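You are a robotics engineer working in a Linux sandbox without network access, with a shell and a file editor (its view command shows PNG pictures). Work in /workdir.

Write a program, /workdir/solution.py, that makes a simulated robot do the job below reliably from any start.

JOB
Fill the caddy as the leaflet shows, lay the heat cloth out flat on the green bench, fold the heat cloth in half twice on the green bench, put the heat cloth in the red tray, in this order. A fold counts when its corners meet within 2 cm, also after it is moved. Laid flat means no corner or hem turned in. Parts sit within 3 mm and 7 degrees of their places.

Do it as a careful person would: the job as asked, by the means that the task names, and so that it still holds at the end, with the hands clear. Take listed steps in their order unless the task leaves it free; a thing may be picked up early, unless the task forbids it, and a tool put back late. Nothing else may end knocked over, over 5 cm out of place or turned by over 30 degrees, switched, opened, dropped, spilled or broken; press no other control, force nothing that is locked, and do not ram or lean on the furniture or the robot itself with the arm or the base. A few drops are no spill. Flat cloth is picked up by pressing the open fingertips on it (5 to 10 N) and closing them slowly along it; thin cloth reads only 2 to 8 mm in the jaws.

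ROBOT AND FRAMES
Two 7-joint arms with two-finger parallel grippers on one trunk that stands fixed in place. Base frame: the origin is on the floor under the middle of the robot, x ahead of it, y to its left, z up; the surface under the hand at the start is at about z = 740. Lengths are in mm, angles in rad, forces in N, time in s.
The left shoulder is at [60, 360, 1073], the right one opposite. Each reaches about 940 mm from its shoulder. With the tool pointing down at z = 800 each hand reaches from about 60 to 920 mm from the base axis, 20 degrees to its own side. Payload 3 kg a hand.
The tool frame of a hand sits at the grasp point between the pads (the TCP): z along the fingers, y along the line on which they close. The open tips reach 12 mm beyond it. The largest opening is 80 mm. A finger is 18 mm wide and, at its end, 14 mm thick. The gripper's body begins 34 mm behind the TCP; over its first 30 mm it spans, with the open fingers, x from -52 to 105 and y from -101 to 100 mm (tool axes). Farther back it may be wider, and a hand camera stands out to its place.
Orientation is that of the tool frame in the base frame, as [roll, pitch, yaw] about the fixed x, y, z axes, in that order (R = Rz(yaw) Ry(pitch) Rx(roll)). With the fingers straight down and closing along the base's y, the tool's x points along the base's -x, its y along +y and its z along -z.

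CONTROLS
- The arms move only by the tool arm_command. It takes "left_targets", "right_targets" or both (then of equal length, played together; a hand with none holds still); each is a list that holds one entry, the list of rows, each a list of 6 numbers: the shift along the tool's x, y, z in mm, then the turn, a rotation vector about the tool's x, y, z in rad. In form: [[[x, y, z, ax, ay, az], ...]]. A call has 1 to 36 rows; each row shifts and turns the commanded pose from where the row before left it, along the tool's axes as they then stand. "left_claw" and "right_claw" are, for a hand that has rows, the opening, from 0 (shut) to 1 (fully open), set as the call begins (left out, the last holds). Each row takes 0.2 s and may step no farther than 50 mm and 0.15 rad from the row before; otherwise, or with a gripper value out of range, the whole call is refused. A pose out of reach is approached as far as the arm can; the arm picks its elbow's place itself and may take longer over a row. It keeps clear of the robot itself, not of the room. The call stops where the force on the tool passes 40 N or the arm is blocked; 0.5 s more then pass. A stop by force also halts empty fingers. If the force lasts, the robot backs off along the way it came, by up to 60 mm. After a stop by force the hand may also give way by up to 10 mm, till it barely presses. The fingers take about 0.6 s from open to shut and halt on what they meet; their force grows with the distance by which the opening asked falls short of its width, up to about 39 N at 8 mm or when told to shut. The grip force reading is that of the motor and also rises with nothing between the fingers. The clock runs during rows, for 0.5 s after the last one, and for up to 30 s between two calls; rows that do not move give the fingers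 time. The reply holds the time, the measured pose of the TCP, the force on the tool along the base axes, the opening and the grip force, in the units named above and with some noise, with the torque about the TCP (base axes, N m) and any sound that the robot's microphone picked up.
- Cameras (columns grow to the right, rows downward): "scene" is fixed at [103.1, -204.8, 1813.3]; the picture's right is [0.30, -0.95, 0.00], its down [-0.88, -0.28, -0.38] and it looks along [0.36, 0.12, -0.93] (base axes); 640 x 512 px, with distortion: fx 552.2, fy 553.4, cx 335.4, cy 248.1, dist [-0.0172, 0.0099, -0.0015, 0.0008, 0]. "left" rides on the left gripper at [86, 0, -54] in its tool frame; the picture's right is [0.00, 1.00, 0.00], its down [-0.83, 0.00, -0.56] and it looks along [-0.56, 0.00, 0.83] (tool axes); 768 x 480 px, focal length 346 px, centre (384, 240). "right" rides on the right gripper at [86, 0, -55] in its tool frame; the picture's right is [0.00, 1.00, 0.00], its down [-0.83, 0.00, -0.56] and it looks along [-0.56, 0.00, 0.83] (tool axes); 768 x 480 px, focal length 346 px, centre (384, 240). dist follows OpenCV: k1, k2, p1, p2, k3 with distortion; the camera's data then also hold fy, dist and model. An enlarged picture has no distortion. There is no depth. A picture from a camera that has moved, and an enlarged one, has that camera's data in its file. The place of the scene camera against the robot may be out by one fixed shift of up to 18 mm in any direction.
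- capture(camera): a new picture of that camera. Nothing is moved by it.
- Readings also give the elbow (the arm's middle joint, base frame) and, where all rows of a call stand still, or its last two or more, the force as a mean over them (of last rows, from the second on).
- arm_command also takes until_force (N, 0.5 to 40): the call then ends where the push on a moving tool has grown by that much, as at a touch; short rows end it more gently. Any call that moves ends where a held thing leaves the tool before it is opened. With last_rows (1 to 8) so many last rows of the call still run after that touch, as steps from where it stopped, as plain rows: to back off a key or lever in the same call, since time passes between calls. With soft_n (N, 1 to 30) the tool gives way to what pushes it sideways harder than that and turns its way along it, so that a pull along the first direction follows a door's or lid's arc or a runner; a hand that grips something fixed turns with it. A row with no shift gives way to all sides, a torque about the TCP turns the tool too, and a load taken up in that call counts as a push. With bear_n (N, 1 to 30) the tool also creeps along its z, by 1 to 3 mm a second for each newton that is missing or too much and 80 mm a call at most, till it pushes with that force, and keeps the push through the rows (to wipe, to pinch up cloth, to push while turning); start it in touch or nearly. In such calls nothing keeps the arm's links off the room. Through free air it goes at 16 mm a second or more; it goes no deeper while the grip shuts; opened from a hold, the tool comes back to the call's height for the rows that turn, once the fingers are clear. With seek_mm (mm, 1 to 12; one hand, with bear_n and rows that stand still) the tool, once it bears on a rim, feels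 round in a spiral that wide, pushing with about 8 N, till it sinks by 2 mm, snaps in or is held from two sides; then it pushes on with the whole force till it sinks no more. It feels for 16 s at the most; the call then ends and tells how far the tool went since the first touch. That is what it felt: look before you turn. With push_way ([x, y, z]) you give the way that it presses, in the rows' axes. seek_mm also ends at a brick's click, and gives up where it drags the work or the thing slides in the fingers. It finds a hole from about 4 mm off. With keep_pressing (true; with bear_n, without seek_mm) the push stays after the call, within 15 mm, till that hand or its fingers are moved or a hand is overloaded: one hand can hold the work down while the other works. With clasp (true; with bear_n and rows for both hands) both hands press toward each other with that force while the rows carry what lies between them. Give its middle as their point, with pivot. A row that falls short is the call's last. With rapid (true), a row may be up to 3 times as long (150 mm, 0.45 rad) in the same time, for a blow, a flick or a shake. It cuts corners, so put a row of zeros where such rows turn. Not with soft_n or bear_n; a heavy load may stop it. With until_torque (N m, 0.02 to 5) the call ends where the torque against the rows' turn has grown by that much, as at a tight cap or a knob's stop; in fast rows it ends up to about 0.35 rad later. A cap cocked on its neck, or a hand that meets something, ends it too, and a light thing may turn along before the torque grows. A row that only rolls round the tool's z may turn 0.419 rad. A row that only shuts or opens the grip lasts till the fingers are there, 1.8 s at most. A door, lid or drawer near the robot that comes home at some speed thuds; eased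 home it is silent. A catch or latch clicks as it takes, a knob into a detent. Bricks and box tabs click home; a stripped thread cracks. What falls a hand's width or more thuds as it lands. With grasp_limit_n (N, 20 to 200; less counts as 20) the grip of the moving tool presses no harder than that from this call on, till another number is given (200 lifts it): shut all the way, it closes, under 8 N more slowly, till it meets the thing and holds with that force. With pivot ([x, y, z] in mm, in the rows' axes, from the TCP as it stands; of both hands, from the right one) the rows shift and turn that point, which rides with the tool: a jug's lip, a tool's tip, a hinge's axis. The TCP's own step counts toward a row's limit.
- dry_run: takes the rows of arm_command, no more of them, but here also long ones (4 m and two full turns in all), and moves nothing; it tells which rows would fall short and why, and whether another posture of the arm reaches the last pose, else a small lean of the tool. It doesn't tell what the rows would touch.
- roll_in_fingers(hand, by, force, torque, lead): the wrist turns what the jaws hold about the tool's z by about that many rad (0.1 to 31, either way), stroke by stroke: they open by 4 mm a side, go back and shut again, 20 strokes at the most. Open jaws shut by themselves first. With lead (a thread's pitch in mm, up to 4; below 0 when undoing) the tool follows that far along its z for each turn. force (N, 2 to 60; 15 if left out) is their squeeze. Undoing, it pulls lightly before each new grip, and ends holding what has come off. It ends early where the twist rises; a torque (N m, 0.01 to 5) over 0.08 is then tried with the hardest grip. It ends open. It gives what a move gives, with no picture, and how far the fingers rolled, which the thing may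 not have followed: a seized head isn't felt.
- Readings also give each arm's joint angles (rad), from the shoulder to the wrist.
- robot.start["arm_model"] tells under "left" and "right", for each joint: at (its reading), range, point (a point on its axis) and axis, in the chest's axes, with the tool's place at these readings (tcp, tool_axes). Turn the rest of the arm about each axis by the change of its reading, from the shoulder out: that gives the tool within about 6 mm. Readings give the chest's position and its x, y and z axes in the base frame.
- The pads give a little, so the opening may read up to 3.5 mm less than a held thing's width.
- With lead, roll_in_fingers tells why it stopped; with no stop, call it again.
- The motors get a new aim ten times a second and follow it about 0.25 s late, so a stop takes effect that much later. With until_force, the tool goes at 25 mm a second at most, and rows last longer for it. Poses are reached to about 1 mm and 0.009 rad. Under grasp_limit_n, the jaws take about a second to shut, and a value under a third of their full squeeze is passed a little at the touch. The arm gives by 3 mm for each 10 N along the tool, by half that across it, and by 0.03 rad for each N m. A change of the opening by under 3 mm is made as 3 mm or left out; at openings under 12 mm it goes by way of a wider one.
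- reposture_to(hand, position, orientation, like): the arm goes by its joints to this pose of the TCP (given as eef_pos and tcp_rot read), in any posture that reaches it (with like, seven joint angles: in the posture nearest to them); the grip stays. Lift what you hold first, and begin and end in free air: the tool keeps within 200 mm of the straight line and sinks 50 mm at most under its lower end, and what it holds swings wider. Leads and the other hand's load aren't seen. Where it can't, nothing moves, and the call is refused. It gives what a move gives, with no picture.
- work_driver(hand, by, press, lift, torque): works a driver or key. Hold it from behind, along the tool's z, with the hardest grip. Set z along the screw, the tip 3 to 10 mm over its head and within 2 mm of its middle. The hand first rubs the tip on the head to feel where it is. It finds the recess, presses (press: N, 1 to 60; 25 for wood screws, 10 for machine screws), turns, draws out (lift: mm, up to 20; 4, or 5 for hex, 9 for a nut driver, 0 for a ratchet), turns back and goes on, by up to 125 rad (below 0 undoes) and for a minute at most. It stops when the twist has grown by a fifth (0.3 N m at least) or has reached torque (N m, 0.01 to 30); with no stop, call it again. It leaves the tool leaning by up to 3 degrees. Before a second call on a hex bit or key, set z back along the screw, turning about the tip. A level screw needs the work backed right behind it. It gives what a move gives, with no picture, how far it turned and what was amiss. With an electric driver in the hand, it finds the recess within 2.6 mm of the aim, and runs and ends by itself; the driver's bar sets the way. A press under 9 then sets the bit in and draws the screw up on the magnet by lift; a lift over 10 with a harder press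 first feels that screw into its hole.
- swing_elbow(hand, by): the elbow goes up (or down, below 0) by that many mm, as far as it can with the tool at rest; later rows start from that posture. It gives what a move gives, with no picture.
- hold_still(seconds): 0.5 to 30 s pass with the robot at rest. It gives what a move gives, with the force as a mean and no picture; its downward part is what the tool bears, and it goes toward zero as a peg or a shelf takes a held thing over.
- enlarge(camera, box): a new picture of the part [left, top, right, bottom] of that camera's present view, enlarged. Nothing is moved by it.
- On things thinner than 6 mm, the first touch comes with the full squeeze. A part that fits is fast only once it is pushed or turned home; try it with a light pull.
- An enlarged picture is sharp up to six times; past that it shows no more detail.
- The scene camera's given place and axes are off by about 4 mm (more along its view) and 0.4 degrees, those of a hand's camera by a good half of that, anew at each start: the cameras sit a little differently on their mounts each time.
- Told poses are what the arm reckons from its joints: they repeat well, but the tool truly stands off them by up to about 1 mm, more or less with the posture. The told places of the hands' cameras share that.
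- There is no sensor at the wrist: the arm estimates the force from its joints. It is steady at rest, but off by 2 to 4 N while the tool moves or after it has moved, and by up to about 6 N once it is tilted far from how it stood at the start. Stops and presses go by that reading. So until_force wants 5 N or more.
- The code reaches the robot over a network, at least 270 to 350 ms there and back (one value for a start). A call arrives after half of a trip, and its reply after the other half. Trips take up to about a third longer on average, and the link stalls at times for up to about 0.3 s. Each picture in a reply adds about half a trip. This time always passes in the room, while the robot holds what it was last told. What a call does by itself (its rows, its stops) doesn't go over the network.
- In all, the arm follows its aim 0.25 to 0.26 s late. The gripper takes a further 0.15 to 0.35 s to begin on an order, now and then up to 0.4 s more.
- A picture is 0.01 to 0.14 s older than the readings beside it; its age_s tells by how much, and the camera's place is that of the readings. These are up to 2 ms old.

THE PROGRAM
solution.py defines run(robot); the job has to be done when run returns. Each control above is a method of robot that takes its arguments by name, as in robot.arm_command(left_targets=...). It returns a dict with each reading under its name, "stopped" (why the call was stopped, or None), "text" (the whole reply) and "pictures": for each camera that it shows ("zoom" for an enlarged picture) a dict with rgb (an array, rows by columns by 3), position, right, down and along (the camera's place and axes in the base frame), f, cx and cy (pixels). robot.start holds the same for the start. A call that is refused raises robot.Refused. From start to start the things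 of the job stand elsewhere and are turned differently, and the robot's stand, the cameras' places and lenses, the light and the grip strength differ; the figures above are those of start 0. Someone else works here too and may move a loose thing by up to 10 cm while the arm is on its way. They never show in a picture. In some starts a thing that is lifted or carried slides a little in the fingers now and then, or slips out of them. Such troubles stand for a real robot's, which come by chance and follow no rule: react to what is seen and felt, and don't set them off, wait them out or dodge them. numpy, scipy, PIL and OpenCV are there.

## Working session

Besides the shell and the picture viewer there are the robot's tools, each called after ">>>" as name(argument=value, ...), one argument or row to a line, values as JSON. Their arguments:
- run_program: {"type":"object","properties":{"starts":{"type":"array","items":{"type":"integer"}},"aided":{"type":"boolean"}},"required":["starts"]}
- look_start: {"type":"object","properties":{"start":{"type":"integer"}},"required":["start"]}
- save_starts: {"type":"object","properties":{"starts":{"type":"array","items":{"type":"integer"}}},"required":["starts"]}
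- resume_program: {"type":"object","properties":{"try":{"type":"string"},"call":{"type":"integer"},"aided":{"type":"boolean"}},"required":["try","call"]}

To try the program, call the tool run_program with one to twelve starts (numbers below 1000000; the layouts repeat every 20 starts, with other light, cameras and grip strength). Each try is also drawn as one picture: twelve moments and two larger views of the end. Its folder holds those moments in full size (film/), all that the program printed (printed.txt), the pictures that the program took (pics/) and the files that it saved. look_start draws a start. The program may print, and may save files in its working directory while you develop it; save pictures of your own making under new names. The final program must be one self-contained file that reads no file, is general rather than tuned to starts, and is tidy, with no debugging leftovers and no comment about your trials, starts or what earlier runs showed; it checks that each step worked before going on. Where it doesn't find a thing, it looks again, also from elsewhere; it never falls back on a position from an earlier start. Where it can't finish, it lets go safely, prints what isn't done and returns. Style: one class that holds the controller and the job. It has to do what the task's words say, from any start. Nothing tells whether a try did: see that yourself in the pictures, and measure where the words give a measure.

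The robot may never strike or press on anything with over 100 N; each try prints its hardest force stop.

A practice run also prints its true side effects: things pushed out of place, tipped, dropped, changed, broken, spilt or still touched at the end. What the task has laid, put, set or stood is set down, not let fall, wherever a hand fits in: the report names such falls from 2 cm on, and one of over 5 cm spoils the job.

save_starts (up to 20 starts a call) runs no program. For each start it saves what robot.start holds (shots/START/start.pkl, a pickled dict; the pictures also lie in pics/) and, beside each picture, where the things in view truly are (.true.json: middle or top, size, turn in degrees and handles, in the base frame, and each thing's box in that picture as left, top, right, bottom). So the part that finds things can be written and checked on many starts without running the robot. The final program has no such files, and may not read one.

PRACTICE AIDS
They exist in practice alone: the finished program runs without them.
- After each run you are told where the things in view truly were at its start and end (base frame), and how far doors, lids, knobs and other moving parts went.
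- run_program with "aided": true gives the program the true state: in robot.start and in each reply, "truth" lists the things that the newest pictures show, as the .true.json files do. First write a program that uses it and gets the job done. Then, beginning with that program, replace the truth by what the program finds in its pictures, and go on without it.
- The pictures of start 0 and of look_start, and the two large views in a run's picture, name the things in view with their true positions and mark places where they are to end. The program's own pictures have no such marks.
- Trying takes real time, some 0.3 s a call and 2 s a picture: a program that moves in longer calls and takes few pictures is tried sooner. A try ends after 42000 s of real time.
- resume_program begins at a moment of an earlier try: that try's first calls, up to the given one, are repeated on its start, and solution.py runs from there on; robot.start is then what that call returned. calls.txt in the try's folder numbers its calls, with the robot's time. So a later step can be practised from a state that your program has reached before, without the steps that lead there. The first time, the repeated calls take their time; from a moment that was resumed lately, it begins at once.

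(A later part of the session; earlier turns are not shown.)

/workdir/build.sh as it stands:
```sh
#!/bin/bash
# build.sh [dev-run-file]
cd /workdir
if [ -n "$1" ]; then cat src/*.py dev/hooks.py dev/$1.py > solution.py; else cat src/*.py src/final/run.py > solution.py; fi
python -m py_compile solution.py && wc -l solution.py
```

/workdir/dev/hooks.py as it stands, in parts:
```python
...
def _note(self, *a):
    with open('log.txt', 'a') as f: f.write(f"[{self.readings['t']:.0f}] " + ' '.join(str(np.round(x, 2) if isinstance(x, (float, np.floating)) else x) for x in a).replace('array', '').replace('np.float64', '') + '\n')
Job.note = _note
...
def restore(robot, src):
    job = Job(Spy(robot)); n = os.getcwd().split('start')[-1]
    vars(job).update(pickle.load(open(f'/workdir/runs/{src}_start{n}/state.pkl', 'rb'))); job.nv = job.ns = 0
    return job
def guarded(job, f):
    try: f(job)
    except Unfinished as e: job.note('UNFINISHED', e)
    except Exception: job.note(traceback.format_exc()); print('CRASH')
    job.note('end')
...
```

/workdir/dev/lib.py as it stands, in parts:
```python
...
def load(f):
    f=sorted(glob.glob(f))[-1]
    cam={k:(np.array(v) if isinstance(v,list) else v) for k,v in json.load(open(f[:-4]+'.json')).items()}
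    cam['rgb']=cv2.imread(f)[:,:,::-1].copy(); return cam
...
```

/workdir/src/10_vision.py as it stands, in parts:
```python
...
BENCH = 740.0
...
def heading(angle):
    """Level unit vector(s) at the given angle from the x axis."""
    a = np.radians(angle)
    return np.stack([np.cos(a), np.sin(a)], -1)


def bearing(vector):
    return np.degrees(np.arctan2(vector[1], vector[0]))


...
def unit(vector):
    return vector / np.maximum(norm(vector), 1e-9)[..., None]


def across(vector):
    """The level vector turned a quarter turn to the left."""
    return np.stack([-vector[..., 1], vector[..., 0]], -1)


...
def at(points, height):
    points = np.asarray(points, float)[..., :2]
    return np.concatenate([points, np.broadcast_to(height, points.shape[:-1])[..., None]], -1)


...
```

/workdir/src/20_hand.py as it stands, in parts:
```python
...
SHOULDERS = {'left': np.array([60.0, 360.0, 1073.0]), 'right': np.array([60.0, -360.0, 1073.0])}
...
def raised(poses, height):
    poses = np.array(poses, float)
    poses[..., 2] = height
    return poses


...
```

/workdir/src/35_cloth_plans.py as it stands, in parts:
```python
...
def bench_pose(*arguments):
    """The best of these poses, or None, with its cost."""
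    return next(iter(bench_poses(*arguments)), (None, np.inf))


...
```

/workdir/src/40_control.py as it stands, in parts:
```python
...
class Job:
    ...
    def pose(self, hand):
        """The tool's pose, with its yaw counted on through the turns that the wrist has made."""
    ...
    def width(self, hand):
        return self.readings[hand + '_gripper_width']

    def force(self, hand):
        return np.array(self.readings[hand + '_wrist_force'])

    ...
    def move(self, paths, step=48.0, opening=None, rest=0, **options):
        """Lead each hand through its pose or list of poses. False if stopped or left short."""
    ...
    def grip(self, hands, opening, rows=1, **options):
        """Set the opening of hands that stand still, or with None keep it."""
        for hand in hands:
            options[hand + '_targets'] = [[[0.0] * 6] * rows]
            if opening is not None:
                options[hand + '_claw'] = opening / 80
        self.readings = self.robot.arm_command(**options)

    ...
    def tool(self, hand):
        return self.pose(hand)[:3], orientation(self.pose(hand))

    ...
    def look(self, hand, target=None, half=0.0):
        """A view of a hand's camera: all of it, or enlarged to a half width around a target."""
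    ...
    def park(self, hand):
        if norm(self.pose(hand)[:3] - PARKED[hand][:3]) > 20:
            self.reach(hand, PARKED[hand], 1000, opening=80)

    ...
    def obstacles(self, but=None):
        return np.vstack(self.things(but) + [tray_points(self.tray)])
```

```bash
cd /workdir && for s in 114 115 116 122 125; do echo == $s; sed -n '/FLAT\|flaws \[\]/,$p' runs/043_start$s/log.txt | cut -c1-260 | grep -v "can_follow\|cloth (" | head -40; done
```

```text
== 114
[855] flaws []
[855] STEP 8 [[696.0, 66.0, 750.0], [697.0, -262.0, 741.0], [360.0, -268.0, 741.0], [369.0, 63.0, 760.0]] None
[867] STEP 9 [[696.0, 66.0, 750.0], [697.0, -262.0, 741.0], [360.0, -268.0, 741.0], [369.0, 63.0, 760.0]] {'right': (([ 524., -247.,  752.,   90.,    0.,    0.]), 40), 'left': (([523.,  57., 752., -90.,   0.,   0.]), 40)}
[867] kinds {'right': 'F1', 'left': 'F1'}
[872] touched [('right', (753.8), ([-0.9, -0.6, 10.1])), ('left', (754.0), ([-0.6,  1.9,  7.3]))]
[874] pressed [('right', (753.9), ([0.7, 0. , 6.4]), ([-0.12,  0.05, -0.04])), ('left', (753.9), ([-0.7,  1.9,  7.8]), ([ 0.21, -0.04, -0.13]))]
[880] pinch [('right', (754.0), 2.2, 8.1), ('left', (754.0), 2.9, 6.3)]
[880] fold to [570. -30.  30.]
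[883] folding [2.6, 1.9] ([[541, 80, 789], [529, -256, 784], [527, -260, 782], [499, 59, 810]], [5, 51, 317, 321, 336, 340], 0.11)
[887] folding [2.6, 1.9] ([[358, 50, 766], [524, -243, 761], [524, -247, 760], [334, 12, 789]], [4, 50, 319, 323, 337, 340], 0.11)
[890] folding [2.9, 1.9] ([[409, 76, 741], [587, -212, 741], [582, -221, 741], [426, 69, 762]], [10, 28, 325, 330, 339, 344], 0.49)
[912] FOLDED 2 [338.84 165.81 340.43 166.28] ([[408, 72, 741], [584, -213, 741], [578, -222, 741], [423, 65, 762]], [11, 27, 322, 327, 335, 340], 0.51)
[925] STEP 10 [[408.0, 72.0, 741.0], [584.0, -213.0, 741.0], [578.0, -222.0, 741.0], [423.0, 65.0, 762.0]] {'right': (([503., -57., 752.,  30.,   0.,   0.]), 56), 'left': (([ 614.,    7.,  753., -150.,   -8.,    0.]), 56)}
[925] kinds {'right': 'F2', 'left': 'F2'}
[931] touched [('right', (754.7), ([-2.2, -1.9, 10.9])), ('left', (755.3), ([0.6, 0.8, 6.1]))]
[932] pressed [('right', (754.8), ([-1.1, -1.5,  7.4]), ([-0.06,  0.15, -0.06])), ('left', (755.2), ([-0.2,  0.4,  7.1]), ([-0.16, -0.08,  0.04]))]
[935] pinch [('right', (755.1), 4.1, 37.6), ('left', (758.3), 7.9, 22.7)]
[935] fold to [510.   -30.   -61.17]
[942] folding [4.8, 4.1] ([[493, -70, 784], [497, -72, 782], [492, -76, 785], [481, -26, 814]], [5, 6, 7, 55, 58, 59], 0.06)
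[946] folding [4.8, 4.1] ([[368, 64, 762], [372, 62, 760], [366, 60, 763], [354, 105, 793]], [5, 5, 7, 53, 55, 57], 0.07)
[950] folding [4.1, 4.3] ([[409, 12, 742], [414, 13, 741], [411, -1, 742], [424, -9, 766]], [5, 13, 14, 28, 35, 35], 0.24)
[962] move (['left hand out of reach, approached as far as the arm can: row 3 (row 3: joint 1 at its end (1 is at the shoulder); short by 11.0 mm and 0.0 rad)'], [('left', ([ 598.,  -56., 1003., -150.,   -8.,   -0.]), ([ 617.,   86., 1135.,   70.,   34.,    0.
[963] move (['left hand out of reach, approached as far as the arm can: row 1 (row 1: joint 1 at its end (1 is at the shoulder); short by 32.0 mm and 0.0 rad)'], [('left', ([ 598.,  -54., 1014., -150.,   -8.,    0.]), ([ 598.,  -56., 1090., -150.,   -8.,   -0.
[969] reset_posture 
[978] FOLDED 4 [176.43 166.82 171.69 172.78] ([[409, 12, 741], [414, 14, 741], [411, -1, 742], [424, -9, 766]], [5, 13, 15, 28, 35, 36], 0.27)
[991] STEP 11 [[409.0, 12.0, 741.0], [414.0, 14.0, 741.0], [411.0, -1.0, 742.0], [424.0, -9.0, 766.0]] {'right': (([547., -96., 752.,  24.,   0.,   0.]), 40)}
[991] kinds {'right': 'spine'}
[996] touched [('right', (754.8), ([-1.7, -1.4,  8. ]))]
[998] pressed [('right', (754.9), ([-1. , -0.9,  6.7]), ([-0.02, -0.04, -0.06]))]
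[999] pinch [('right', (755.6), 2.2, 37.0)]
[1005] touched [('right', (755.2), ([-2.6, -2.5,  9.8]))]
[1007] pressed [('right', (755.2), ([-2.1, -2.3, 10. ]), ([-0.06, -0.09, -0.16]))]
[1009] pinch [('right', (755.3), 2.2, 36.9)]
[1015] touched [('right', (755.3), ([-1.9, -1.9,  9.5]))]
[1016] pressed [('right', (755.1), ([-3.6, -2.9, 14.1]), ([-0.35, -0.12, -0.13]))]
[1018] pinch [('right', (755.1), 2.2, 37.3)]
[1025] UNFINISHED the cloth is not folded and in the tray
[1025] end
== 115
[648] flaws []
[648] STEP 7 [[644.0, 148.0, 747.0], [746.0, -166.0, 741.0], [427.0, -270.0, 741.0], [332.0, 44.0, 751.0]] None
[660] STEP 8 [[644.0, 148.0, 747.0], [746.0, -166.0, 741.0], [427.0, -270.0, 741.0], [332.0, 44.0, 751.0]] {'right': (([ 581., -210.,  752.,  107.,    0.,    0.]), 40), 'left': (([491.,  83., 752., -73.,   0.,   0.]), 40)}
[660] kinds {'right': 'F1', 'left': 'F1'}
[666] touched [('right', (753.7), ([-2.1, -0.9,  5.9])), ('left', (753.9), ([-2.2,  1.6,  7.2]))]
[667] pressed [('right', (753.7), ([-0.6, -0.3,  5.8]), ([-0.09, -0.13, -0.07])), ('left', (753.9), ([-2.1,  1.6,  6.9]), ([ 0.1 , -0.01, -0.03]))]
[673] pinch [('right', (753.5), 2.9, 6.4), ('left', (753.9), 2.9, 7.7)]
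[673] fold to [530. -50.  15.]
[676] folding [2.9, 2.9] ([[499, 102, 786], [598, -213, 786], [585, -223, 785], [481, 92, 785]], [16, 21, 327, 330, 332, 336], 0.08)
[680] folding [2.9, 2.9] ([[341, 76, 764], [425, -244, 761], [413, -253, 761], [322, 66, 765]], [15, 21, 327, 331, 332, 337], 0.09)
[683] folding [2.9, 2.9] ([[408, 95, 741], [489, -228, 741], [491, -233, 742], [407, 88, 755]], [5, 16, 327, 332, 333, 338], 0.49)
[705] FOLDED 2 [341.85 168.14 338.73 167.67] ([[408, 95, 741], [489, -228, 741], [491, -233, 743], [406, 88, 754]], [6, 15, 327, 332, 333, 338], 0.51)
[720] STEP 9 [[408.0, 95.0, 741.0], [489.0, -228.0, 741.0], [491.0, -233.0, 743.0], [406.0, 88.0, 754.0]] {'right': (([462., -60., 752.,  15.,   0.,   0.]), 56), 'left': (([ 588.,  -27.,  753., -165.,   -8.,    0.]), 56)}
[720] kinds {'right': 'F2', 'left': 'F2'}
[726] touched [('right', (754.8), ([-1.3, -0.1,  7.8])), ('left', (755.5), ([-0.9,  0.4,  4.7]))]
[727] pressed [('right', (754.8), ([-2.8, -1. ,  7.6]), ([-0.1 ,  0.2 , -0.06])), ('left', (755.5), ([-1.1, -0.9,  6.9]), ([ 0.09,  0.09, -0.  ]))]
[730] pinch [('right', (754.9), 12.2, 33.5), ('left', (757.9), 8.1, 24.1)]
[730] fold to [470.   -30.   -75.88]
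[740] folding [4.2, 12.2] ([[505, -23, 751], [511, -27, 754], [452, -71, 785], [444, -55, 801]], [8, 24, 79, 80, 85, 86], 0.08)
[744] folding [4.2, 12.2] ([[408, 148, 741], [415, 139, 741], [361, 89, 764], [351, 109, 780]], [11, 27, 77, 79, 79, 81], 0.08)
[747] folding [4.4, 12.2] ([[454, 88, 743], [456, 85, 741], [381, 26, 741], [384, 23, 750]], [4, 10, 95, 95, 96, 96], 0.26)
[764] move (['left hand out of reach, approached as far as the arm can: row 2 (row 2: joint 1 at its end (1 is at the shoulder); short by 23.0 mm and 0.0 rad)'], [('left', ([ 552.,  -76.,  945., -165.,   -7.,    0.]), ([ 576.,   84., 1137.,   70.,   34.,    0.
[765] move (['left hand out of reach, approached as far as the arm can: row 1 (row 1: joint 1 at its end (1 is at the shoulder); short by 9.0 mm and 0.0 rad)'], [('left', ([ 552.,  -74.,  972., -164.,   -8.,   -0.]), ([ 552.,  -76., 1090., -165.,   -7.,    0.]
[771] reset_posture 
[780] FOLDED 4 [237.14 162.34 172.43 201.67] ([[454, 88, 743], [456, 85, 741], [382, 26, 741], [385, 23, 751]], [4, 11, 95, 95, 95, 95], 0.29)
[780] STEP 10 [[454.0, 88.0, 743.0], [456.0, 85.0, 741.0], [382.0, 26.0, 741.0], [385.0, 23.0, 751.0]] None
[780] UNFINISHED the cloth is not folded and in the tray
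[780] end
== 116
[408] flaws []
[408] STEP 2 [[370.0, 50.0, 741.0], [400.0, -282.0, 741.0], [727.0, -261.0, 747.0], [702.0, 63.0, 741.0]] None
[420] STEP 3 [[370.0, 50.0, 741.0], [400.0, -282.0, 741.0], [727.0, -261.0, 747.0], [702.0, 63.0, 741.0]] {'right': (([ 560., -259.,  752.,   95.,    0.,    0.]), 40), 'left': (([534.,  40., 752., -85.,   0.,   0.]), 40)}
[420] kinds {'right': 'F1', 'left': 'F1'}
[426] touched [('right', (753.9), ([-2.2, -1.1,  6. ])), ('left', (754.0), ([0.4, 0.7, 7.5]))]
[427] pressed [('right', (753.9), ([-2. , -1.2,  7.3]), ([-0.16, -0.04, -0.14])), ('left', (754.0), ([0.5, 0.8, 7.7]), ([0.29, 0.13, 0.04]))]
[433] pinch [('right', (754.0), 2.1, 22.5), ('left', (754.1), 2.5, 5.7)]
[433] fold to [570. -30.  30.]
[436] folding [2.5, 2.1] ([[524, 72, 808], [546, -257, 786], [542, -284, 785], [520, 44, 767]], [27, 50, 303, 329, 330, 357], 0.12)
[440] folding [2.3, 2.1] ([[335, 44, 781], [486, -249, 766], [498, -273, 765], [344, 20, 745]], [27, 44, 305, 330, 332, 357], 0.12)
[443] folding [2.3, 2.1] ([[416, 86, 741], [574, -203, 743], [587, -225, 741], [405, 58, 742]], [26, 30, 311, 329, 336, 355], 0.51)
[466] FOLDED 2 [357.27 148.75 335.37 175.31] ([[416, 86, 741], [574, -203, 743], [588, -224, 741], [405, 58, 742]], [25, 30, 311, 329, 336, 355], 0.51)
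[481] STEP 4 [[416.0, 86.0, 741.0], [574.0, -203.0, 743.0], [588.0, -224.0, 741.0], [405.0, 58.0, 742.0]] {'right': (([502., -62., 752.,  32.,   0.,   0.]), 56), 'left': (([ 607.,    3.,  753., -148.,   -8.,    0.]), 56)}
[481] kinds {'right': 'F2', 'left': 'F2'}
[486] touched [('right', (754.6), ([-1.1, -1.9,  9.5])), ('left', (755.2), ([-0.8,  2. , 10.8]))]
[488] pressed [('right', (754.7), ([-0.1, -0.9,  6.5]), ([-0.12,  0.03,  0.04])), ('left', (755.4), ([-0.3,  0.8,  5.5]), ([ 0.19,  0.09, -0.06]))]
[494] pinch [('right', (758.0), 9.0, 20.3), ('left', (755.4), 2.5, 6.6)]
[500] touched [('left', (755.2), ([-0.3,  0.9,  8.1]))]
[501] pressed [('left', (755.2), ([-0.4,  2.2, 10.3]), ([ 0.24, -0.07, -0.04]))]
[507] pinch [('left', (755.3), 5.0, 4.5)]
[507] fold to [510.   -90.   -58.67]
[511] folding [4.6, 5.0] ([[497, -58, 788], [507, -76, 800], [503, -82, 770], [471, -82, 807]], [24, 31, 31, 37, 40, 49], 0.09)
[514] folding [4.6, 5.0] ([[373, 15, 765], [383, -4, 778], [379, -10, 748], [345, -8, 784]], [25, 31, 31, 39, 41, 50], 0.08)
[517] folding [4.6, 5.0] ([[409, -49, 743], [423, -70, 741], [401, -39, 741], [393, -86, 743]], [13, 25, 34, 38, 40, 48], 0.26)
[542] FOLDED 4 [189.11 166.22 165.73 192.07] ([[405, -50, 743], [420, -71, 741], [397, -40, 741], [390, -87, 743]], [13, 26, 34, 39, 40, 48], 0.28)
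[554] STEP 5 [[405.0, -50.0, 743.0], [420.0, -71.0, 741.0], [397.0, -40.0, 741.0], [390.0, -87.0, 743.0]] {'right': (([ 544., -146.,  752.,   34.,    0.,    0.]), 40)}
[554] kinds {'right': 'spine'}
[559] touched [('right', (755.1), ([-2.8, -0.8, 14. ]))]
[561] pressed [('right', (755.5), ([0.6, 0.4, 7.1]), ([-0.11,  0.23, -0.18]))]
[562] pinch [('right', (755.8), 2.1, 23.0)]
[568] touched [('right', (755.5), ([-1.8, -1.9, 12. ]))]
[570] pressed [('right', (755.6), ([-1.1, -1.4, 10. ]), ([-0.4 ,  0.16, -0.14]))]
[572] pinch [('right', (755.8), 2.1, 22.8)]
[578] touched [('right', (755.4), ([-2.4, -2. , 11.6]))]
[580] pressed [('right', (755.3), ([-3.3, -2.4, 14.3]), ([-0.38,  0.14, -0.4 ]))]
[582] pinch [('right', (755.6), 2.1, 23.5)]
[588] UNFINISHED the cloth is not folded and in the tray
[588] end
== 122
[535] flaws []
[535] STEP 6 [[418.0, 144.0, 741.0], [431.0, -185.0, 741.0], [755.0, -185.0, 743.0], [752.0, 143.0, 741.0]] None
[547] STEP 7 [[418.0, 144.0, 741.0], [431.0, -185.0, 741.0], [755.0, -185.0, 743.0], [752.0, 143.0, 741.0]] {'right': (([ 588., -172.,  752.,   92.,    0.,    0.]), 40), 'left': (([579., 126., 752., -88.,   0.,   0.]), 40)}
[547] kinds {'right': 'F1', 'left': 'F1'}
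[552] touched [('right', (754.1), ([-0.9, -0.2,  7.1])), ('left', (754.0), ([-2. ,  1.2,  8.4]))]
[554] pressed [('right', (754.1), ([-1.3, -0.4,  7.8]), ([-0.06, -0.04, -0.11])), ('left', (754.1), ([0.4, 1.7, 5.3]), ([ 0.38, -0.28,  0.  ]))]
[560] pinch [('right', (754.2), 3.0, 5.1), ('left', (754.2), 3.0, 8.0)]
[560] fold to [590.  30.  30.]
[563] folding [2.8, 3.0] ([[567, 151, 800], [560, -173, 801], [617, -190, 790], [577, 137, 783]], [24, 60, 311, 324, 330, 345], 0.14)
[567] folding [2.8, 3.0] ([[360, 99, 778], [514, -190, 778], [562, -182, 767], [384, 97, 761]], [29, 50, 316, 327, 331, 346], 0.14)
[570] folding [2.8, 3.0] ([[445, 154, 742], [605, -139, 745], [617, -155, 743], [444, 135, 742]], [19, 20, 318, 334, 338, 354], 0.47)
[592] FOLDED 2 [355.21 154.97 330.44 171.47] ([[447, 153, 743], [601, -141, 747], [613, -157, 744], [445, 135, 742]], [18, 20, 317, 332, 337, 352], 0.51)
[607] STEP 8 [[447.0, 153.0, 743.0], [601.0, -141.0, 747.0], [613.0, -157.0, 744.0], [445.0, 135.0, 742.0]] {'right': (([531.,   7., 753.,  28.,  -8.,   0.]), 56), 'left': (([ 641.,   67.,  752., -152.,    0.,    0.]), 56)}
[607] kinds {'right': 'F2', 'left': 'F2'}
[612] touched [('right', (755.9), ([-1.3, -0.4,  9.2])), ('left', (753.8), ([-1.9,  3.1,  7.2]))]
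[614] pressed [('right', (756.1), ([-0.5,  0.1,  5.5]), ([ 0.01, -0.13,  0.01])), ('left', (753.8), ([-2.1,  3.1,  7.1]), ([-0.06, -0.27,  0.15]))]
[620] pinch [('right', (756.3), 8.5, 4.3), ('left', (753.8), 10.1, 28.1)]
[620] fold to [570.    10.   -61.93]
[626] folding [4.1, 2.5] ([[523, 29, 784], [539, -10, 788], [603, 6, 741], [576, 44, 751]], [42, 48, 64, 75, 81, 94], 0.09)
[629] folding [4.1, 2.5] ([[434, 143, 763], [456, 102, 767], [512, 119, 742], [481, 183, 741]], [47, 64, 66, 71, 84, 89], 0.1)
[632] folding [4.1, 2.5] ([[474, 50, 741], [476, 19, 741], [506, 110, 741], [504, 100, 751]], [14, 31, 59, 68, 86, 96], 0.27)
[641] move (['right hand out of reach, approached as far as the arm can: row 3 (row 3: the arm would meet the other arm; short by 23.0 mm and 0.0 rad)'], [('right', ([545., -75., 977.,  29.,  -8.,   0.]), ([ 400., -480., 1080.,   20.,    0.,    0.]))])
[642] move (['right hand out of reach, approached as far as the arm can: row 1 (row 1: the arm would meet the other arm; short by 38.0 mm and 0.0 rad)'], [('right', ([545., -75., 977.,  29.,  -8.,   0.]), ([ 545.,  -75., 1090.,   29.,   -8.,    0.]))])
[644] reset_posture 
[648] move (['left hand out of reach, approached as far as the arm can: row 4 (row 4: joint 1 at its end (1 is at the shoulder); short by 30.0 mm and 0.0 rad)'], [('left', ([ 655.,  -17., 1031., -152.,    0.,    0.]), ([ 676.,  127., 1136.,   70.,   34.,    0.
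[649] move (['left hand out of reach, approached as far as the arm can: row 1 (row 1: joint 1 at its end (1 is at the shoulder); short by 23.0 mm and 0.0 rad)'], [('left', ([ 655.,  -17., 1036., -152.,    0.,    0.]), ([ 655.,  -17., 1090., -152.,    0.,    0.
[655] reset_posture 
[664] FOLDED 4 [220.43 157.21 184.28 191.79] ([[473, 49, 741], [476, 19, 741], [505, 110, 741], [503, 100, 750]], [14, 30, 60, 69, 86, 96], 0.28)
[664] STEP 9 [[473.0, 49.0, 741.0], [476.0, 19.0, 741.0], [505.0, 110.0, 741.0], [503.0, 100.0, 750.0]] None
[664] UNFINISHED the cloth is not folded and in the tray
[664] end
== 125
[525] flaws []
[525] STEP 5 [[344.0, -18.0, 753.0], [375.0, -339.0, 741.0], [698.0, -323.0, 745.0], [674.0, 13.0, 741.0]] None
[537] STEP 6 [[344.0, -18.0, 753.0], [375.0, -339.0, 741.0], [698.0, -323.0, 745.0], [674.0, 13.0, 741.0]] {'right': (([ 536., -318.,  752.,   95.,    0.,    0.]), 40), 'left': (([508., -16., 753., -85.,   8.,   0.]), 40)}
[537] kinds {'right': 'F1', 'left': 'F1'}
[542] touched [('right', (754.1), ([-1. , -1.4,  2.7])), ('left', (754.9), ([-1.9,  2. ,  7.7]))]
[544] pressed [('right', (753.9), ([-1.1, -1.5,  7.1]), ([-0.2 , -0.18,  0.02])), ('left', (754.9), ([-1.8,  2.1,  7.4]), ([ 0.05, -0.44, -0.14]))]
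[550] pinch [('right', (754.0), 0.0, 20.6), ('left', (754.9), 3.2, 3.6)]
[555] touched [('right', (753.8), ([-3.2, -1.7,  8.8]))]
[557] pressed [('right', (753.8), ([-1.5, -3.1,  7.9]), ([-0.06, -0.36, -0.07]))]
[563] pinch [('right', (753.8), 2.8, 6.8)]
[563] fold to [ 550. -130.    0.]
[566] folding [3.2, 2.8] ([[485, -3, 785], [539, -327, 781], [542, -335, 783], [496, -3, 785]], [9, 11, 327, 328, 335, 337], 0.08)
[569] folding [3.2, 2.8] ([[369, 37, 764], [385, -291, 760], [387, -299, 762], [380, 36, 763]], [8, 11, 327, 328, 335, 336], 0.09)
[572] folding [3.2, 2.8] ([[466, 41, 753], [463, -291, 744], [469, -301, 741], [466, 37, 742]], [12, 12, 328, 332, 338, 342], 0.49)
[594] FOLDED 2 [166.33 338.08 168.96 340.23] ([[466, 41, 753], [463, -290, 744], [469, -301, 742], [466, 37, 742]], [12, 13, 327, 331, 338, 342], 0.5)
[612] STEP 7 [[466.0, 41.0, 753.0], [463.0, -290.0, 744.0], [469.0, -301.0, 742.0], [466.0, 37.0, 742.0]] {'left': (([ 612., -120.,  753., -179.,   -8.,    0.]), 56), 'right': (([ 476., -121.,  755.,  181.,   32.,   -0.]), 56)}
[612] kinds {'left': 'F2', 'right': 'F2'}
[617] touched [('left', (755.2), ([0.1, 0.6, 6. ])), ('right', (757.4), ([-2.2, -4.3, 10.6]))]
[618] pressed [('left', (755.1), ([-0.3,  1. ,  7.8]), ([-0.16, -0.06, -0.21])), ('right', (757.4), ([-2.4, -5.3, 12.1]), ([ 0.25, -0.1 ,  0.05]))]
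[622] pinch [('left', (757.1), 8.0, 17.7), ('right', (757.5), 2.8, 26.6)]
[628] touched [('right', (757.7), ([ 0.3, -1.7,  6.6]))]
[629] pressed [('right', (757.8), ([ 0. , -1.5,  4.7]), ([ 0.14, -0.11,  0.11]))]
[635] pinch [('right', (757.6), 3.2, 9.8)]
[635] fold to [ 470.   -110.    -90.25]
[638] folding [4.4, 3.2] ([[462, -110, 799], [465, -139, 800], [530, -137, 746], [525, -111, 748]], [27, 29, 81, 84, 85, 90], 0.08)
[642] folding [4.4, 3.2] ([[389, 52, 779], [388, 28, 782], [464, 11, 741], [458, 51, 741]], [24, 40, 79, 84, 88, 94], 0.08)
[646] folding [4.4, 3.2] ([[397, -46, 747], [391, -57, 741], [494, 5, 741], [487, 5, 745]], [8, 14, 103, 110, 114, 120], 0.26)
[658] move (['right hand out of reach, approached as far as the arm can: row 2 (row 2: the arm would meet the other arm; short by 12.0 mm and 0.0 rad)'], [('right', ([ 401., -176.,  949.,  181.,   32.,    0.]), ([ 400., -480., 1080.,   20.,    0.,    0.]))])
[660] move (['right hand out of reach, approached as far as the arm can: row 1 (row 1: the arm would meet the other arm; short by 47.0 mm and 0.0 rad)'], [('right', ([ 401., -176.,  949.,  181.,   33.,    0.]), ([ 401., -176., 1090.,  181.,   32.,    0.]))])
[663] reset_posture 
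[681] FOLDED 4 [161.89 185.27 204.46 230.83] ([[398, -45, 747], [391, -57, 741], [494, 5, 741], [486, 6, 744]], [9, 15, 102, 108, 114, 120], 0.29)
[681] STEP 8 [[398.0, -45.0, 747.0], [391.0, -57.0, 741.0], [494.0, 5.0, 741.0], [486.0, 6.0, 744.0]] None
[681] UNFINISHED the cloth is not folded and in the tray
[681] end
```

```bash
cd /workdir
head -5 runs/043_start115/calls.txt; for p in 114:855 115:648 116:408 122:535 125:525; do s=${p%:*}; t=${p#*:}; echo $s; awk -v t=$t '{for(i=1;i<=NF;i++) if ($i ~ /^[0-9.]+$/ && i>1) {x=$i; break}} {print}' runs/043_start$s/calls.txt | grep -n "t=\?$((t-1))\| $((t-1))\.\| $t\." | cut -c1-150; done; python dev/pstat.py 2>&1 | tail -20; cat dev/pstat.py
```

```text
1 1.2 s hold_still
2 1.6 s capture
3 2.1 s capture
4 5.8 s arm_command
5 9.0 s arm_command
114
358:358 855.0 s arm_command
359:359 855.4 s enlarge
115
282:282 648.0 s arm_command
283:283 648.3 s enlarge
116
185:185 408.1 s arm_command
186:186 408.4 s enlarge
122
237:237 534.9 s arm_command
238:238 535.2 s enlarge
125
239:239 524.9 s arm_command
240:240 525.2 s enlarge
Traceback (most recent call last):
  File "/workdir/dev/pstat.py", line 3, in <module>
    for r in sorted(glob.glob('/workdir/runs/'+sys.argv[1])):
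                                               ~~~~~~~~^^^
IndexError: list index out of range
import sys,glob,re,collections
st=collections.defaultdict(list)
for r in sorted(glob.glob('/workdir/runs/'+sys.argv[1])):
    kinds=None; step=0
    for l in open(r+'/log.txt'):
        if ' STEP ' in l: step=int(l.split()[2])
        if ' kinds ' in l: kinds=eval(l[l.index('{'):].replace('np.str_',''))
        if ' pressed ' in l: pr={p[0]:p for p in eval(l[l.index(' [')+1:])}
        if ' pinch [' in l:
            for h,z,w,g in eval(l[l.index(' [')+1:]): st[kinds[h]].append((r[-3:],step,h[0],pr[h][1],z,w,g,pr[h][3][0]))
for k,v in sorted(st.items()):
    print(k,sum(x[5]>0.9 and x[6]>2.5 for x in v),'/',len(v))
    if len(sys.argv)>2:
        print('   ',' | '.join(f"{x[0]}.{x[1]}{x[2]} {x[3]-752:.1f}>{x[4]-752:.1f} w{x[5]} g{x[6]:.0f}" for x in v))
```

```bash
cd /workdir && python dev/pstat.py '043*' v | cut -c1-1500; python - <<'EOF'
import pickle
for s in (114,115,116,122,125):
    d=pickle.load(open(f'/workdir/runs/043_start{s}/state.pkl','rb')); print(s,{k:v for k,v in d.items() if k in('square','tray','caddy','leaflet')})
EOF
```

```text
A 7 / 7
    113.1r 1.3>1.6 w1.4 g34 | 115.1r 1.1>1.7 w2.1 g35 | 117.2r 1.2>2.0 w2.6 g22 | 122.1r 1.5>2.0 w2.5 g31 | 123.1r 1.5>1.6 w2.4 g33 | 123.8l 1.2>1.7 w2.2 g33 | 125.1r 1.6>1.6 w2.4 g27
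C 5 / 5
    115.1l 1.6>2.2 w2.3 g34 | 115.3r 2.4>2.8 w2.1 g8 | 115.3l 2.1>1.9 w2.3 g35 | 123.3l 3.8>3.9 w2.7 g7 | 125.2r 2.2>2.2 w2.4 g27
F1 12 / 13
    113.5l 0.6>0.9 w3.0 g6 | 113.5r 1.9>1.9 w2.9 g7 | 114.9r 1.9>2.0 w2.2 g8 | 114.9l 1.9>2.0 w2.9 g6 | 115.8r 1.7>1.5 w2.9 g6 | 115.8l 1.9>1.9 w2.9 g8 | 116.3r 1.9>2.0 w2.1 g22 | 116.3l 2.0>2.1 w2.5 g6 | 122.7r 2.1>2.2 w3.0 g5 | 122.7l 2.1>2.2 w3.0 g8 | 125.6r 1.9>2.0 w0.0 g21 | 125.6l 2.9>2.9 w3.2 g4 | 125.6r 1.8>1.8 w2.8 g7
F2 12 / 12
    114.10r 2.8>3.1 w4.1 g38 | 114.10l 3.2>6.3 w7.9 g23 | 115.9r 2.8>2.9 w12.2 g34 | 115.9l 3.5>5.9 w8.1 g24 | 116.4r 2.7>6.0 w9.0 g20 | 116.4l 3.4>3.4 w2.5 g7 | 116.4l 3.2>3.3 w5.0 g4 | 122.8r 4.1>4.3 w8.5 g4 | 122.8l 1.8>1.8 w10.1 g28 | 125.7l 3.1>5.1 w8.0 g18 | 125.7r 5.4>5.5 w2.8 g27 | 125.7r 5.8>5.6 w3.2 g10
blunt 4 / 4
    114.2l 1.7>2.0 w2.4 g37 | 117.1l 2.0>2.1 w2.4 g22 | 117.6l 1.9>1.8 w2.6 g22 | 125.1l 1.5>1.7 w3.2 g27
spine 6 / 6
    114.11r 2.9>3.6 w2.2 g37 | 114.11r 3.2>3.3 w2.2 g37 | 114.11r 3.1>3.1 w2.2 g37 | 116.5r 3.5>3.8 w2.1 g23 | 116.5r 3.6>3.8 w2.1 g23 | 116.5r 3.3>3.6 w2.1 g24
straddle 40 / 40
    113.1l 0.2>0.6 w2.6 g10 | 114.1r 1.5>1.5 w2.6 g16 | 114.1l 0.2>0.2 w2.6 g37 | 114.2r 0.2>0.3 w2.4 g37 | 114.6r 1.6>1.9 w1.9 g37 | 114.6l 0.3>0.5 w1.9 g9 | 116.1r 1.5>1.5 w1.9 g23 | 116.1l 1.6>1.8 w2.5 g21 | 117.1r 1.4>1.4 w2.6 g4 | 117.2l 2.5>2.9 w3.4 g22 | 117.6r 1.5>1.5 w3.4 g15 | 120.1r 0.3>0.4 w2.0 g36 | 120.1l 1.6>2.5 w3.2 g10 | 120.2r 0.2>0.5 w1.8 g36 | 120.2l 1.2>1.9 w3.4 g12 | 120.3r 1.1>1.1 w2.8 g36 | 120.3l 0.7>0.8 w6.4 g23 | 120.4l 1.5>1.8 w2.2 g36 | 120.4r 0.2>0.4 w2.4 g36 | 120.5l 0.4>0.4 w1.8 g36 | 120.5r 1.5>1.7 w3.6 g12 | 120.6r 0.3>0.6 w1.8 g35 | 120.6l 0.3>0.3 w2.0 g36 | 122.1l 1.6>1.7 w2.5 g31 | 123.1l 2.4>3.0 w3.0 g7 | 123.2r 0.4>0.3 w3.0 g7 | 123.2l 1.1>1.1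 w2.4 g33 | 123.3r 1.6>1.7 w1.9 g34 | 123.4r 1.6>1.6 w3.0 g5 | 123.4l 3.6>3.7 w2.7 g15 | 123.5l 1.2>1.2 w2.7 g5 | 123.5r 1.3>1.7 w2.2 g12 | 123.6l 2.1>2.2 w3.5 g33 | 123.6r 0.4>0.4 w2.7 g33 | 123.7r 0.3>0.8 w2.7 g33 | 123.7l 1.0>1.5 w2.7 g33 | 123.8r 0.7>0.4 w3.0 g33 | 123.9l 1.0>1.0 w1.9 g33 | 123.9r 0.1>0.4 w2.7 g33 | 125.2l 1.5>0.4 w2.8 g5
114 {'leaflet': array([754., 322., -10.]), 'tray': array([ 539., -474.,    0.]), 'caddy': array([508.11472872, 471.72906496,  87.55426167]), 'square': array([ 540., -100.,    0.])}
115 {'leaflet': array([678., 346.,  -2.]), 'tray': array([ 434., -417.,    0.]), 'caddy': array([405.05107403, 236.57962116, 194.05625137]), 'square': array([480., -40.,  20.])}
116 {'leaflet': array([734., 314., -10.]), 'tray': array([ 539., -471.,    0.]), 'caddy': array([520.20467775, 328.11360204, 277.2598124 ]), 'square': array([ 540., -120.,    5.])}
122 {'leaflet': array([778., 418.,  -8.]), 'tray': array([ 593., -333.,    0.]), 'caddy': array([596.31535619, 363.84458304,  84.7256611 ]), 'square': array([570., -20.,   0.])}
125 {'leaflet': array([734., 194.,   2.]), 'tray': array([ 542., -465.,    2.]), 'caddy': array([530.55303268, 163.93941661,  80.47235648]), 'square': array([ 530., -140.,   10.])}
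```

```bash
cd /workdir && cat > dev/run_sym.py <<'EOF'
def C4(job):
    t = [t for t in job.robot.capture(camera='scene')['truth'] if 'own_corners' in t]
    return np.array(t[0]['own_corners'])
def snap(job, name, hand, half=45):
    v = job.look(hand, at(job.pose(hand), BENCH + 8), half)
def exp(job):
    H = list(SHOULDERS)
    for h in H: job.park(h)
    first = True
    for off, roll, F, w in [(-100, 0, 7, 40), (-60, 0.7, 7, 40), (-20, -0.7, 7, 40), (20, 0, 15, 40), (60, 0.7, 15, 40), (100, -0.7, 15, 40),
                            (-80, 0, 4, 40), (-40, 0, 10, 30), (0, 0, 10, 56), (40, 0, 20, 40), (80, 0, 10, 40)]:
        c = C4(job); a = job.square[2]
        order = np.argsort(c[:, :2] @ across(heading(a)))
        pairs = {'right': order[:2], 'left': order[2:]}
        pairs = {h: p[np.argsort(c[p, :2] @ heading(a))] for h, p in pairs.items()}
        poses = {}
        for h, p in pairs.items():
            way = unit(c[p[1], :2] - c[p[0], :2]); inward = across(way) * (1 if h == 'right' else -1)
            poses[h] = bench_pose(h, c[p, :2].mean(0) + way * off + inward * 15, bearing(inward), roll, w, job.obstacles())[0]
        if any(p is None for p in poses.values()): continue
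        if first: job.move({h: job.way(h, job.pose(h), raised(p, 880), 960) for h, p in poses.items()}, opening=w, rest=1)
        else: job.move({h: raised(p, 800) for h, p in poses.items()}, opening=w, rest=1)
        first = False
        tq = lambda h: round(float(job.tool(h)[1].inv().apply(job.readings[h + '_wrist_torque'])[0]), 2)
        job.move({h: p + (0, 0, 10, 0, 0, 0) for h, p in poses.items()}, step=15, rest=3)
        free = {h: (tq(h), job.pose(h)[5].round(2)) for h in H}
        job.move({h: [p + (0, 0, r, 0, 0, 0) for r in (4, 2.8, 1.8, 0.8, 0, -0.6, -1.2)] for h, p in poses.items()}, step=4, until_force=25)
        job.grip(H, None, rows=3, bear_n=F)
        job.grip(H, None, rows=3, bear_n=F)
        pressed = {h: (tq(h), job.pose(h)[5].round(2), job.pose(h)[2].round(1), job.force(h)[2]) for h in H}
        job.grip(H, 0, rows=2, bear_n=F)
        c2 = C4(job); ws = {h: (job.width(h), job.readings[h + '_finger_force']) for h in H}
        if off in (-100, 0, 20): snap(job, '', 'left'); snap(job, '', 'right')
        job.grip(H, w, rows=3, bear_n=5)
        job.move({h: job.pose(h) + (0, 0, 15, 0, 0, 0) for h in H}, step=5)
        job.move({h: raised(job.pose(h), 800) for h in H}, step=22)
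        c3 = C4(job)
        if off in (-100, 0, 20): snap(job, '', 'left'); snap(job, '', 'right')
        for h, p in pairs.items():
            s = (c2 - c)[p, :2] @ heading(a); r = (c3 - c)[p, :2] @ heading(a)
            job.note('RES', off, roll, F, w, h, 'pitch', poses[h][4], 'free', free[h], 'pressed', pressed[h], 'jaws', ws[h], 'moved', s.round(), 'asym', (s.sum() / 2).round(1), 'after', r.round())
def run(robot):
    guarded(restore(robot, '043'), exp)
EOF
./build.sh run_sym
```

```text
1952 solution.py
```

>>> resume_program(
  try="043_start116",
  call=186,
  aided=true,
)

```text
start 116: the program ran to its end; ended at 664 s after 148 calls; force stops 2, the hardest at 74 N; side effects: kit tray was pushed out of place; picture: runs/045_start116/film.png
truly, at the start (base frame, mm): wooden caddy middle [519.0, 327.0, 757.0], turned -82.0 degrees; green stringer tube middle [617.0, 415.0, 797.0], turned -101.0 degrees; red stringer tube middle [622.0, 293.0, 797.0], turned -71.0 degrees; blue stringer tube middle [617.0, 201.0, 797.0], turned -62.0 degrees; black stringer tube middle [615.0, 124.0, 797.0], turned -69.0 degrees; short candle middle [412.0, 466.0, 779.0], turned -113.0 degrees; short candle middle [356.0, 261.0, 779.0], turned -127.0 degrees; candle block middle [559.0, 172.0, 765.0], turned -37.0 degrees; glue bottle middle [445.0, 543.0, 784.0], turned 109.0 degrees; heat cloth middle [537.0, -24.0, 759.0], its own corners [[526.0, 71.0, 747.0], [455.0, -52.0, 741.0], [499.0, -168.0, 741.0], [672.0, 14.0, 741.0]], 30% lying open; green bench top [670.0, -7.0, 740.0], turned 90.0 degrees; kit tray top [540.0, -385.0, 744.0], turned -90.0 degrees; leaflet middle [829.0, 302.0, 873.0], turned -99.0 degrees; red tray middle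 [540.0, -385.0, 755.0], turned -90.0 degrees
truly, at the end (base frame, mm): wooden caddy middle [519.0, 328.0, 757.0], turned -83.0 degrees; green stringer tube middle [556.0, 269.0, 805.0], turned -104.0 degrees; red stringer tube middle [539.0, 394.0, 805.0], turned -71.0 degrees; blue stringer tube middle [550.0, 311.0, 805.0], turned -63.0 degrees; black stringer tube middle [545.0, 352.0, 805.0], turned -62.0 degrees; short candle middle [490.0, 343.0, 787.0], turned -150.0 degrees; short candle middle [484.0, 384.0, 787.0], turned -128.0 degrees; candle block middle [493.0, 306.0, 773.0], turned -82.0 degrees; glue bottle middle [500.0, 264.0, 792.0], turned 107.0 degrees; heat cloth middle [557.0, -116.0, 743.0], its own corners [[412.0, 46.0, 741.0], [425.0, -284.0, 741.0], [698.0, -272.0, 741.0], [683.0, 54.0, 742.0]], 83% lying open; green bench top [670.0, -7.0, 740.0], turned 90.0 degrees; kit tray top [541.0, -470.0, 744.0], turned -90.0 degrees; red tray middle [541.0, -470.0, 755.0], turned -90.0 degrees; leaflet middle [829.0, 302.0, 873.0], turned -99.0 degrees
```

```bash
cd /workdir; cut -c1-250 runs/045_start116/log.txt | sed 's/np.float64//g'; C=4 W=480 python dev/V.py 045_start116 0:12
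```

```text
[443] RES -100 0 7 40 right pitch 0.0 free (0.03, (0.21)) pressed (-0.1, (0.09), (753.8), (11.2)) jaws (2.9, 4.6) moved [ 18. -13.] asym 2.4 after [ -5. -10.]
[443] RES -100 0 7 40 left pitch 0.0 free (0.05, (0.09)) pressed (-0.03, (0.09), (754.0), (6.7)) jaws (2.9, 6.9) moved [ 22. -15.] asym 3.4 after [  1. -15.]
[466] RES -60 0.7 7 40 right pitch 0.0 free (-0.25, (0.78)) pressed (0.05, (0.49), (753.9), (7.2)) jaws (2.5, 9.3) moved [  8. -15.] asym -3.4 after [ 1. -8.]
[466] RES -60 0.7 7 40 left pitch 0.0 free (0.05, (1.01)) pressed (0.22, (0.44), (754.2), (8.1)) jaws (2.9, 5.1) moved [14. -3.] asym 5.5 after [-5.  2.]
[487] RES -20 -0.7 7 40 right pitch 0.0 free (-0.16, (-0.89)) pressed (-0.36, (-0.61), (754.0), (6.7)) jaws (2.9, 4.1) moved [12. -9.] asym 1.7 after [12. -4.]
[487] RES -20 -0.7 7 40 left pitch 0.0 free (0.05, (-0.38)) pressed (-0.15, (-0.72), (754.4), (7.1)) jaws (3.4, 3.3) moved [ 43. -15.] asym 14.0 after [28. -4.]
[510] RES 20 0 15 40 right pitch 0.0 free (-0.2, (0.21)) pressed (-0.29, (-0.09), (753.6), (16.6)) jaws (3.8, 3.0) moved [ -3. -15.] asym -9.2 after [-3.  2.]
[510] RES 20 0 15 40 left pitch 0.0 free (0.13, (-0.09)) pressed (0.17, (0.09), (754.0), (14.9)) jaws (2.5, 23.0) moved [ -4. -18.] asym -10.7 after [-3.  2.]
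[533] RES 60 0.7 15 40 right pitch 0.0 free (-0.2, (0.72)) pressed (-0.01, (0.21), (753.7), (14.7)) jaws (6.5, 5.5) moved [ -4. -20.] asym -11.8 after [-4.  1.]
[533] RES 60 0.7 15 40 left pitch 0.0 free (-0.15, (0.89)) pressed (0.3, (0.21), (753.8), (15.4)) jaws (2.3, 23.1) moved [  2. -13.] asym -5.3 after [ 2. -5.]
[550] RES 100 -0.7 15 40 right pitch 0.0 free (-0.13, (-1.01)) pressed (-0.55, (-0.26), (753.8), (13.9)) jaws (2.3, 23.0) moved [ 12. -22.] asym -5.0 after [12. -3.]
[550] RES 100 -0.7 15 40 left pitch 0.0 free (0.03, (-0.78)) pressed (0.04, (-0.09), (754.0), (15.1)) jaws (2.5, 22.7) moved [  1. -15.] asym -6.9 after [1. 3.]
[573] RES -80 0 4 40 right pitch 0.0 free (-0.17, (0.32)) pressed (-0.11, (-0.09), (754.0), (4.6)) jaws (2.7, 8.3) moved [18.  1.] asym 9.6 after [0. 1.]
[573] RES -80 0 4 40 left pitch 0.0 free (0.08, (-0.09)) pressed (-0.13, (-0.02), (754.1), (3.9)) jaws (2.9, 6.1) moved [19.  0.] asym 9.6 after [-1.  0.]
[595] RES -40 0 10 30 right pitch 0.0 free (-0.27, (-0.21)) pressed (-0.06, (0.09), (753.8), (7.6)) jaws (2.7, 3.9) moved [13.  3.] asym 7.8 after [-2.  3.]
[595] RES -40 0 10 30 left pitch 0.0 free (-0.0, (-0.03)) pressed (-0.03, (-0.03), (754.2), (9.6)) jaws (0.0, 17.8) moved [ 9. -1.] asym 3.9 after [ 9. -0.]
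[618] RES 0 0 10 56 right pitch 0.0 free (-0.2, (-0.03)) pressed (-0.22, (-0.03), (753.9), (10.1)) jaws (4.2, 6.9) moved [ 23. -15.] asym 4.1 after [ 17. -12.]
[618] RES 0 0 10 56 left pitch 0.0 free (0.16, (0.02)) pressed (0.01, (-0.03), (753.9), (10.6)) jaws (3.8, 22.6) moved [ 13. -16.] asym -1.4 after [12. -6.]
[642] RES 40 0 20 40 right pitch 0.0 free (-0.08, (0.09)) pressed (0.0, (-0.72), (754.0), (20.9)) jaws (2.7, 22.6) moved [ -4. -26.] asym -15.1 after [-4. -3.]
[642] RES 40 0 20 40 left pitch 0.0 free (0.1, (0.09)) pressed (0.1, (-0.02), (753.8), (19.7)) jaws (5.7, 4.7) moved [-2. -8.] asym -5.2 after [-2.  2.]
[663] RES 80 0 10 40 right pitch 0.0 free (-0.24, (0.21)) pressed (-0.28, (-0.09), (753.8), (10.6)) jaws (4.8, 6.6) moved [  0. -19.] asym -9.7 after [0. 4.]
[663] RES 80 0 10 40 left pitch 0.0 free (0.05, (0.09)) pressed (0.17, (0.09), (753.8), (8.7)) jaws (3.4, 4.2) moved [  0. -18.] asym -9.0 after [0. 2.]
[663] end
```

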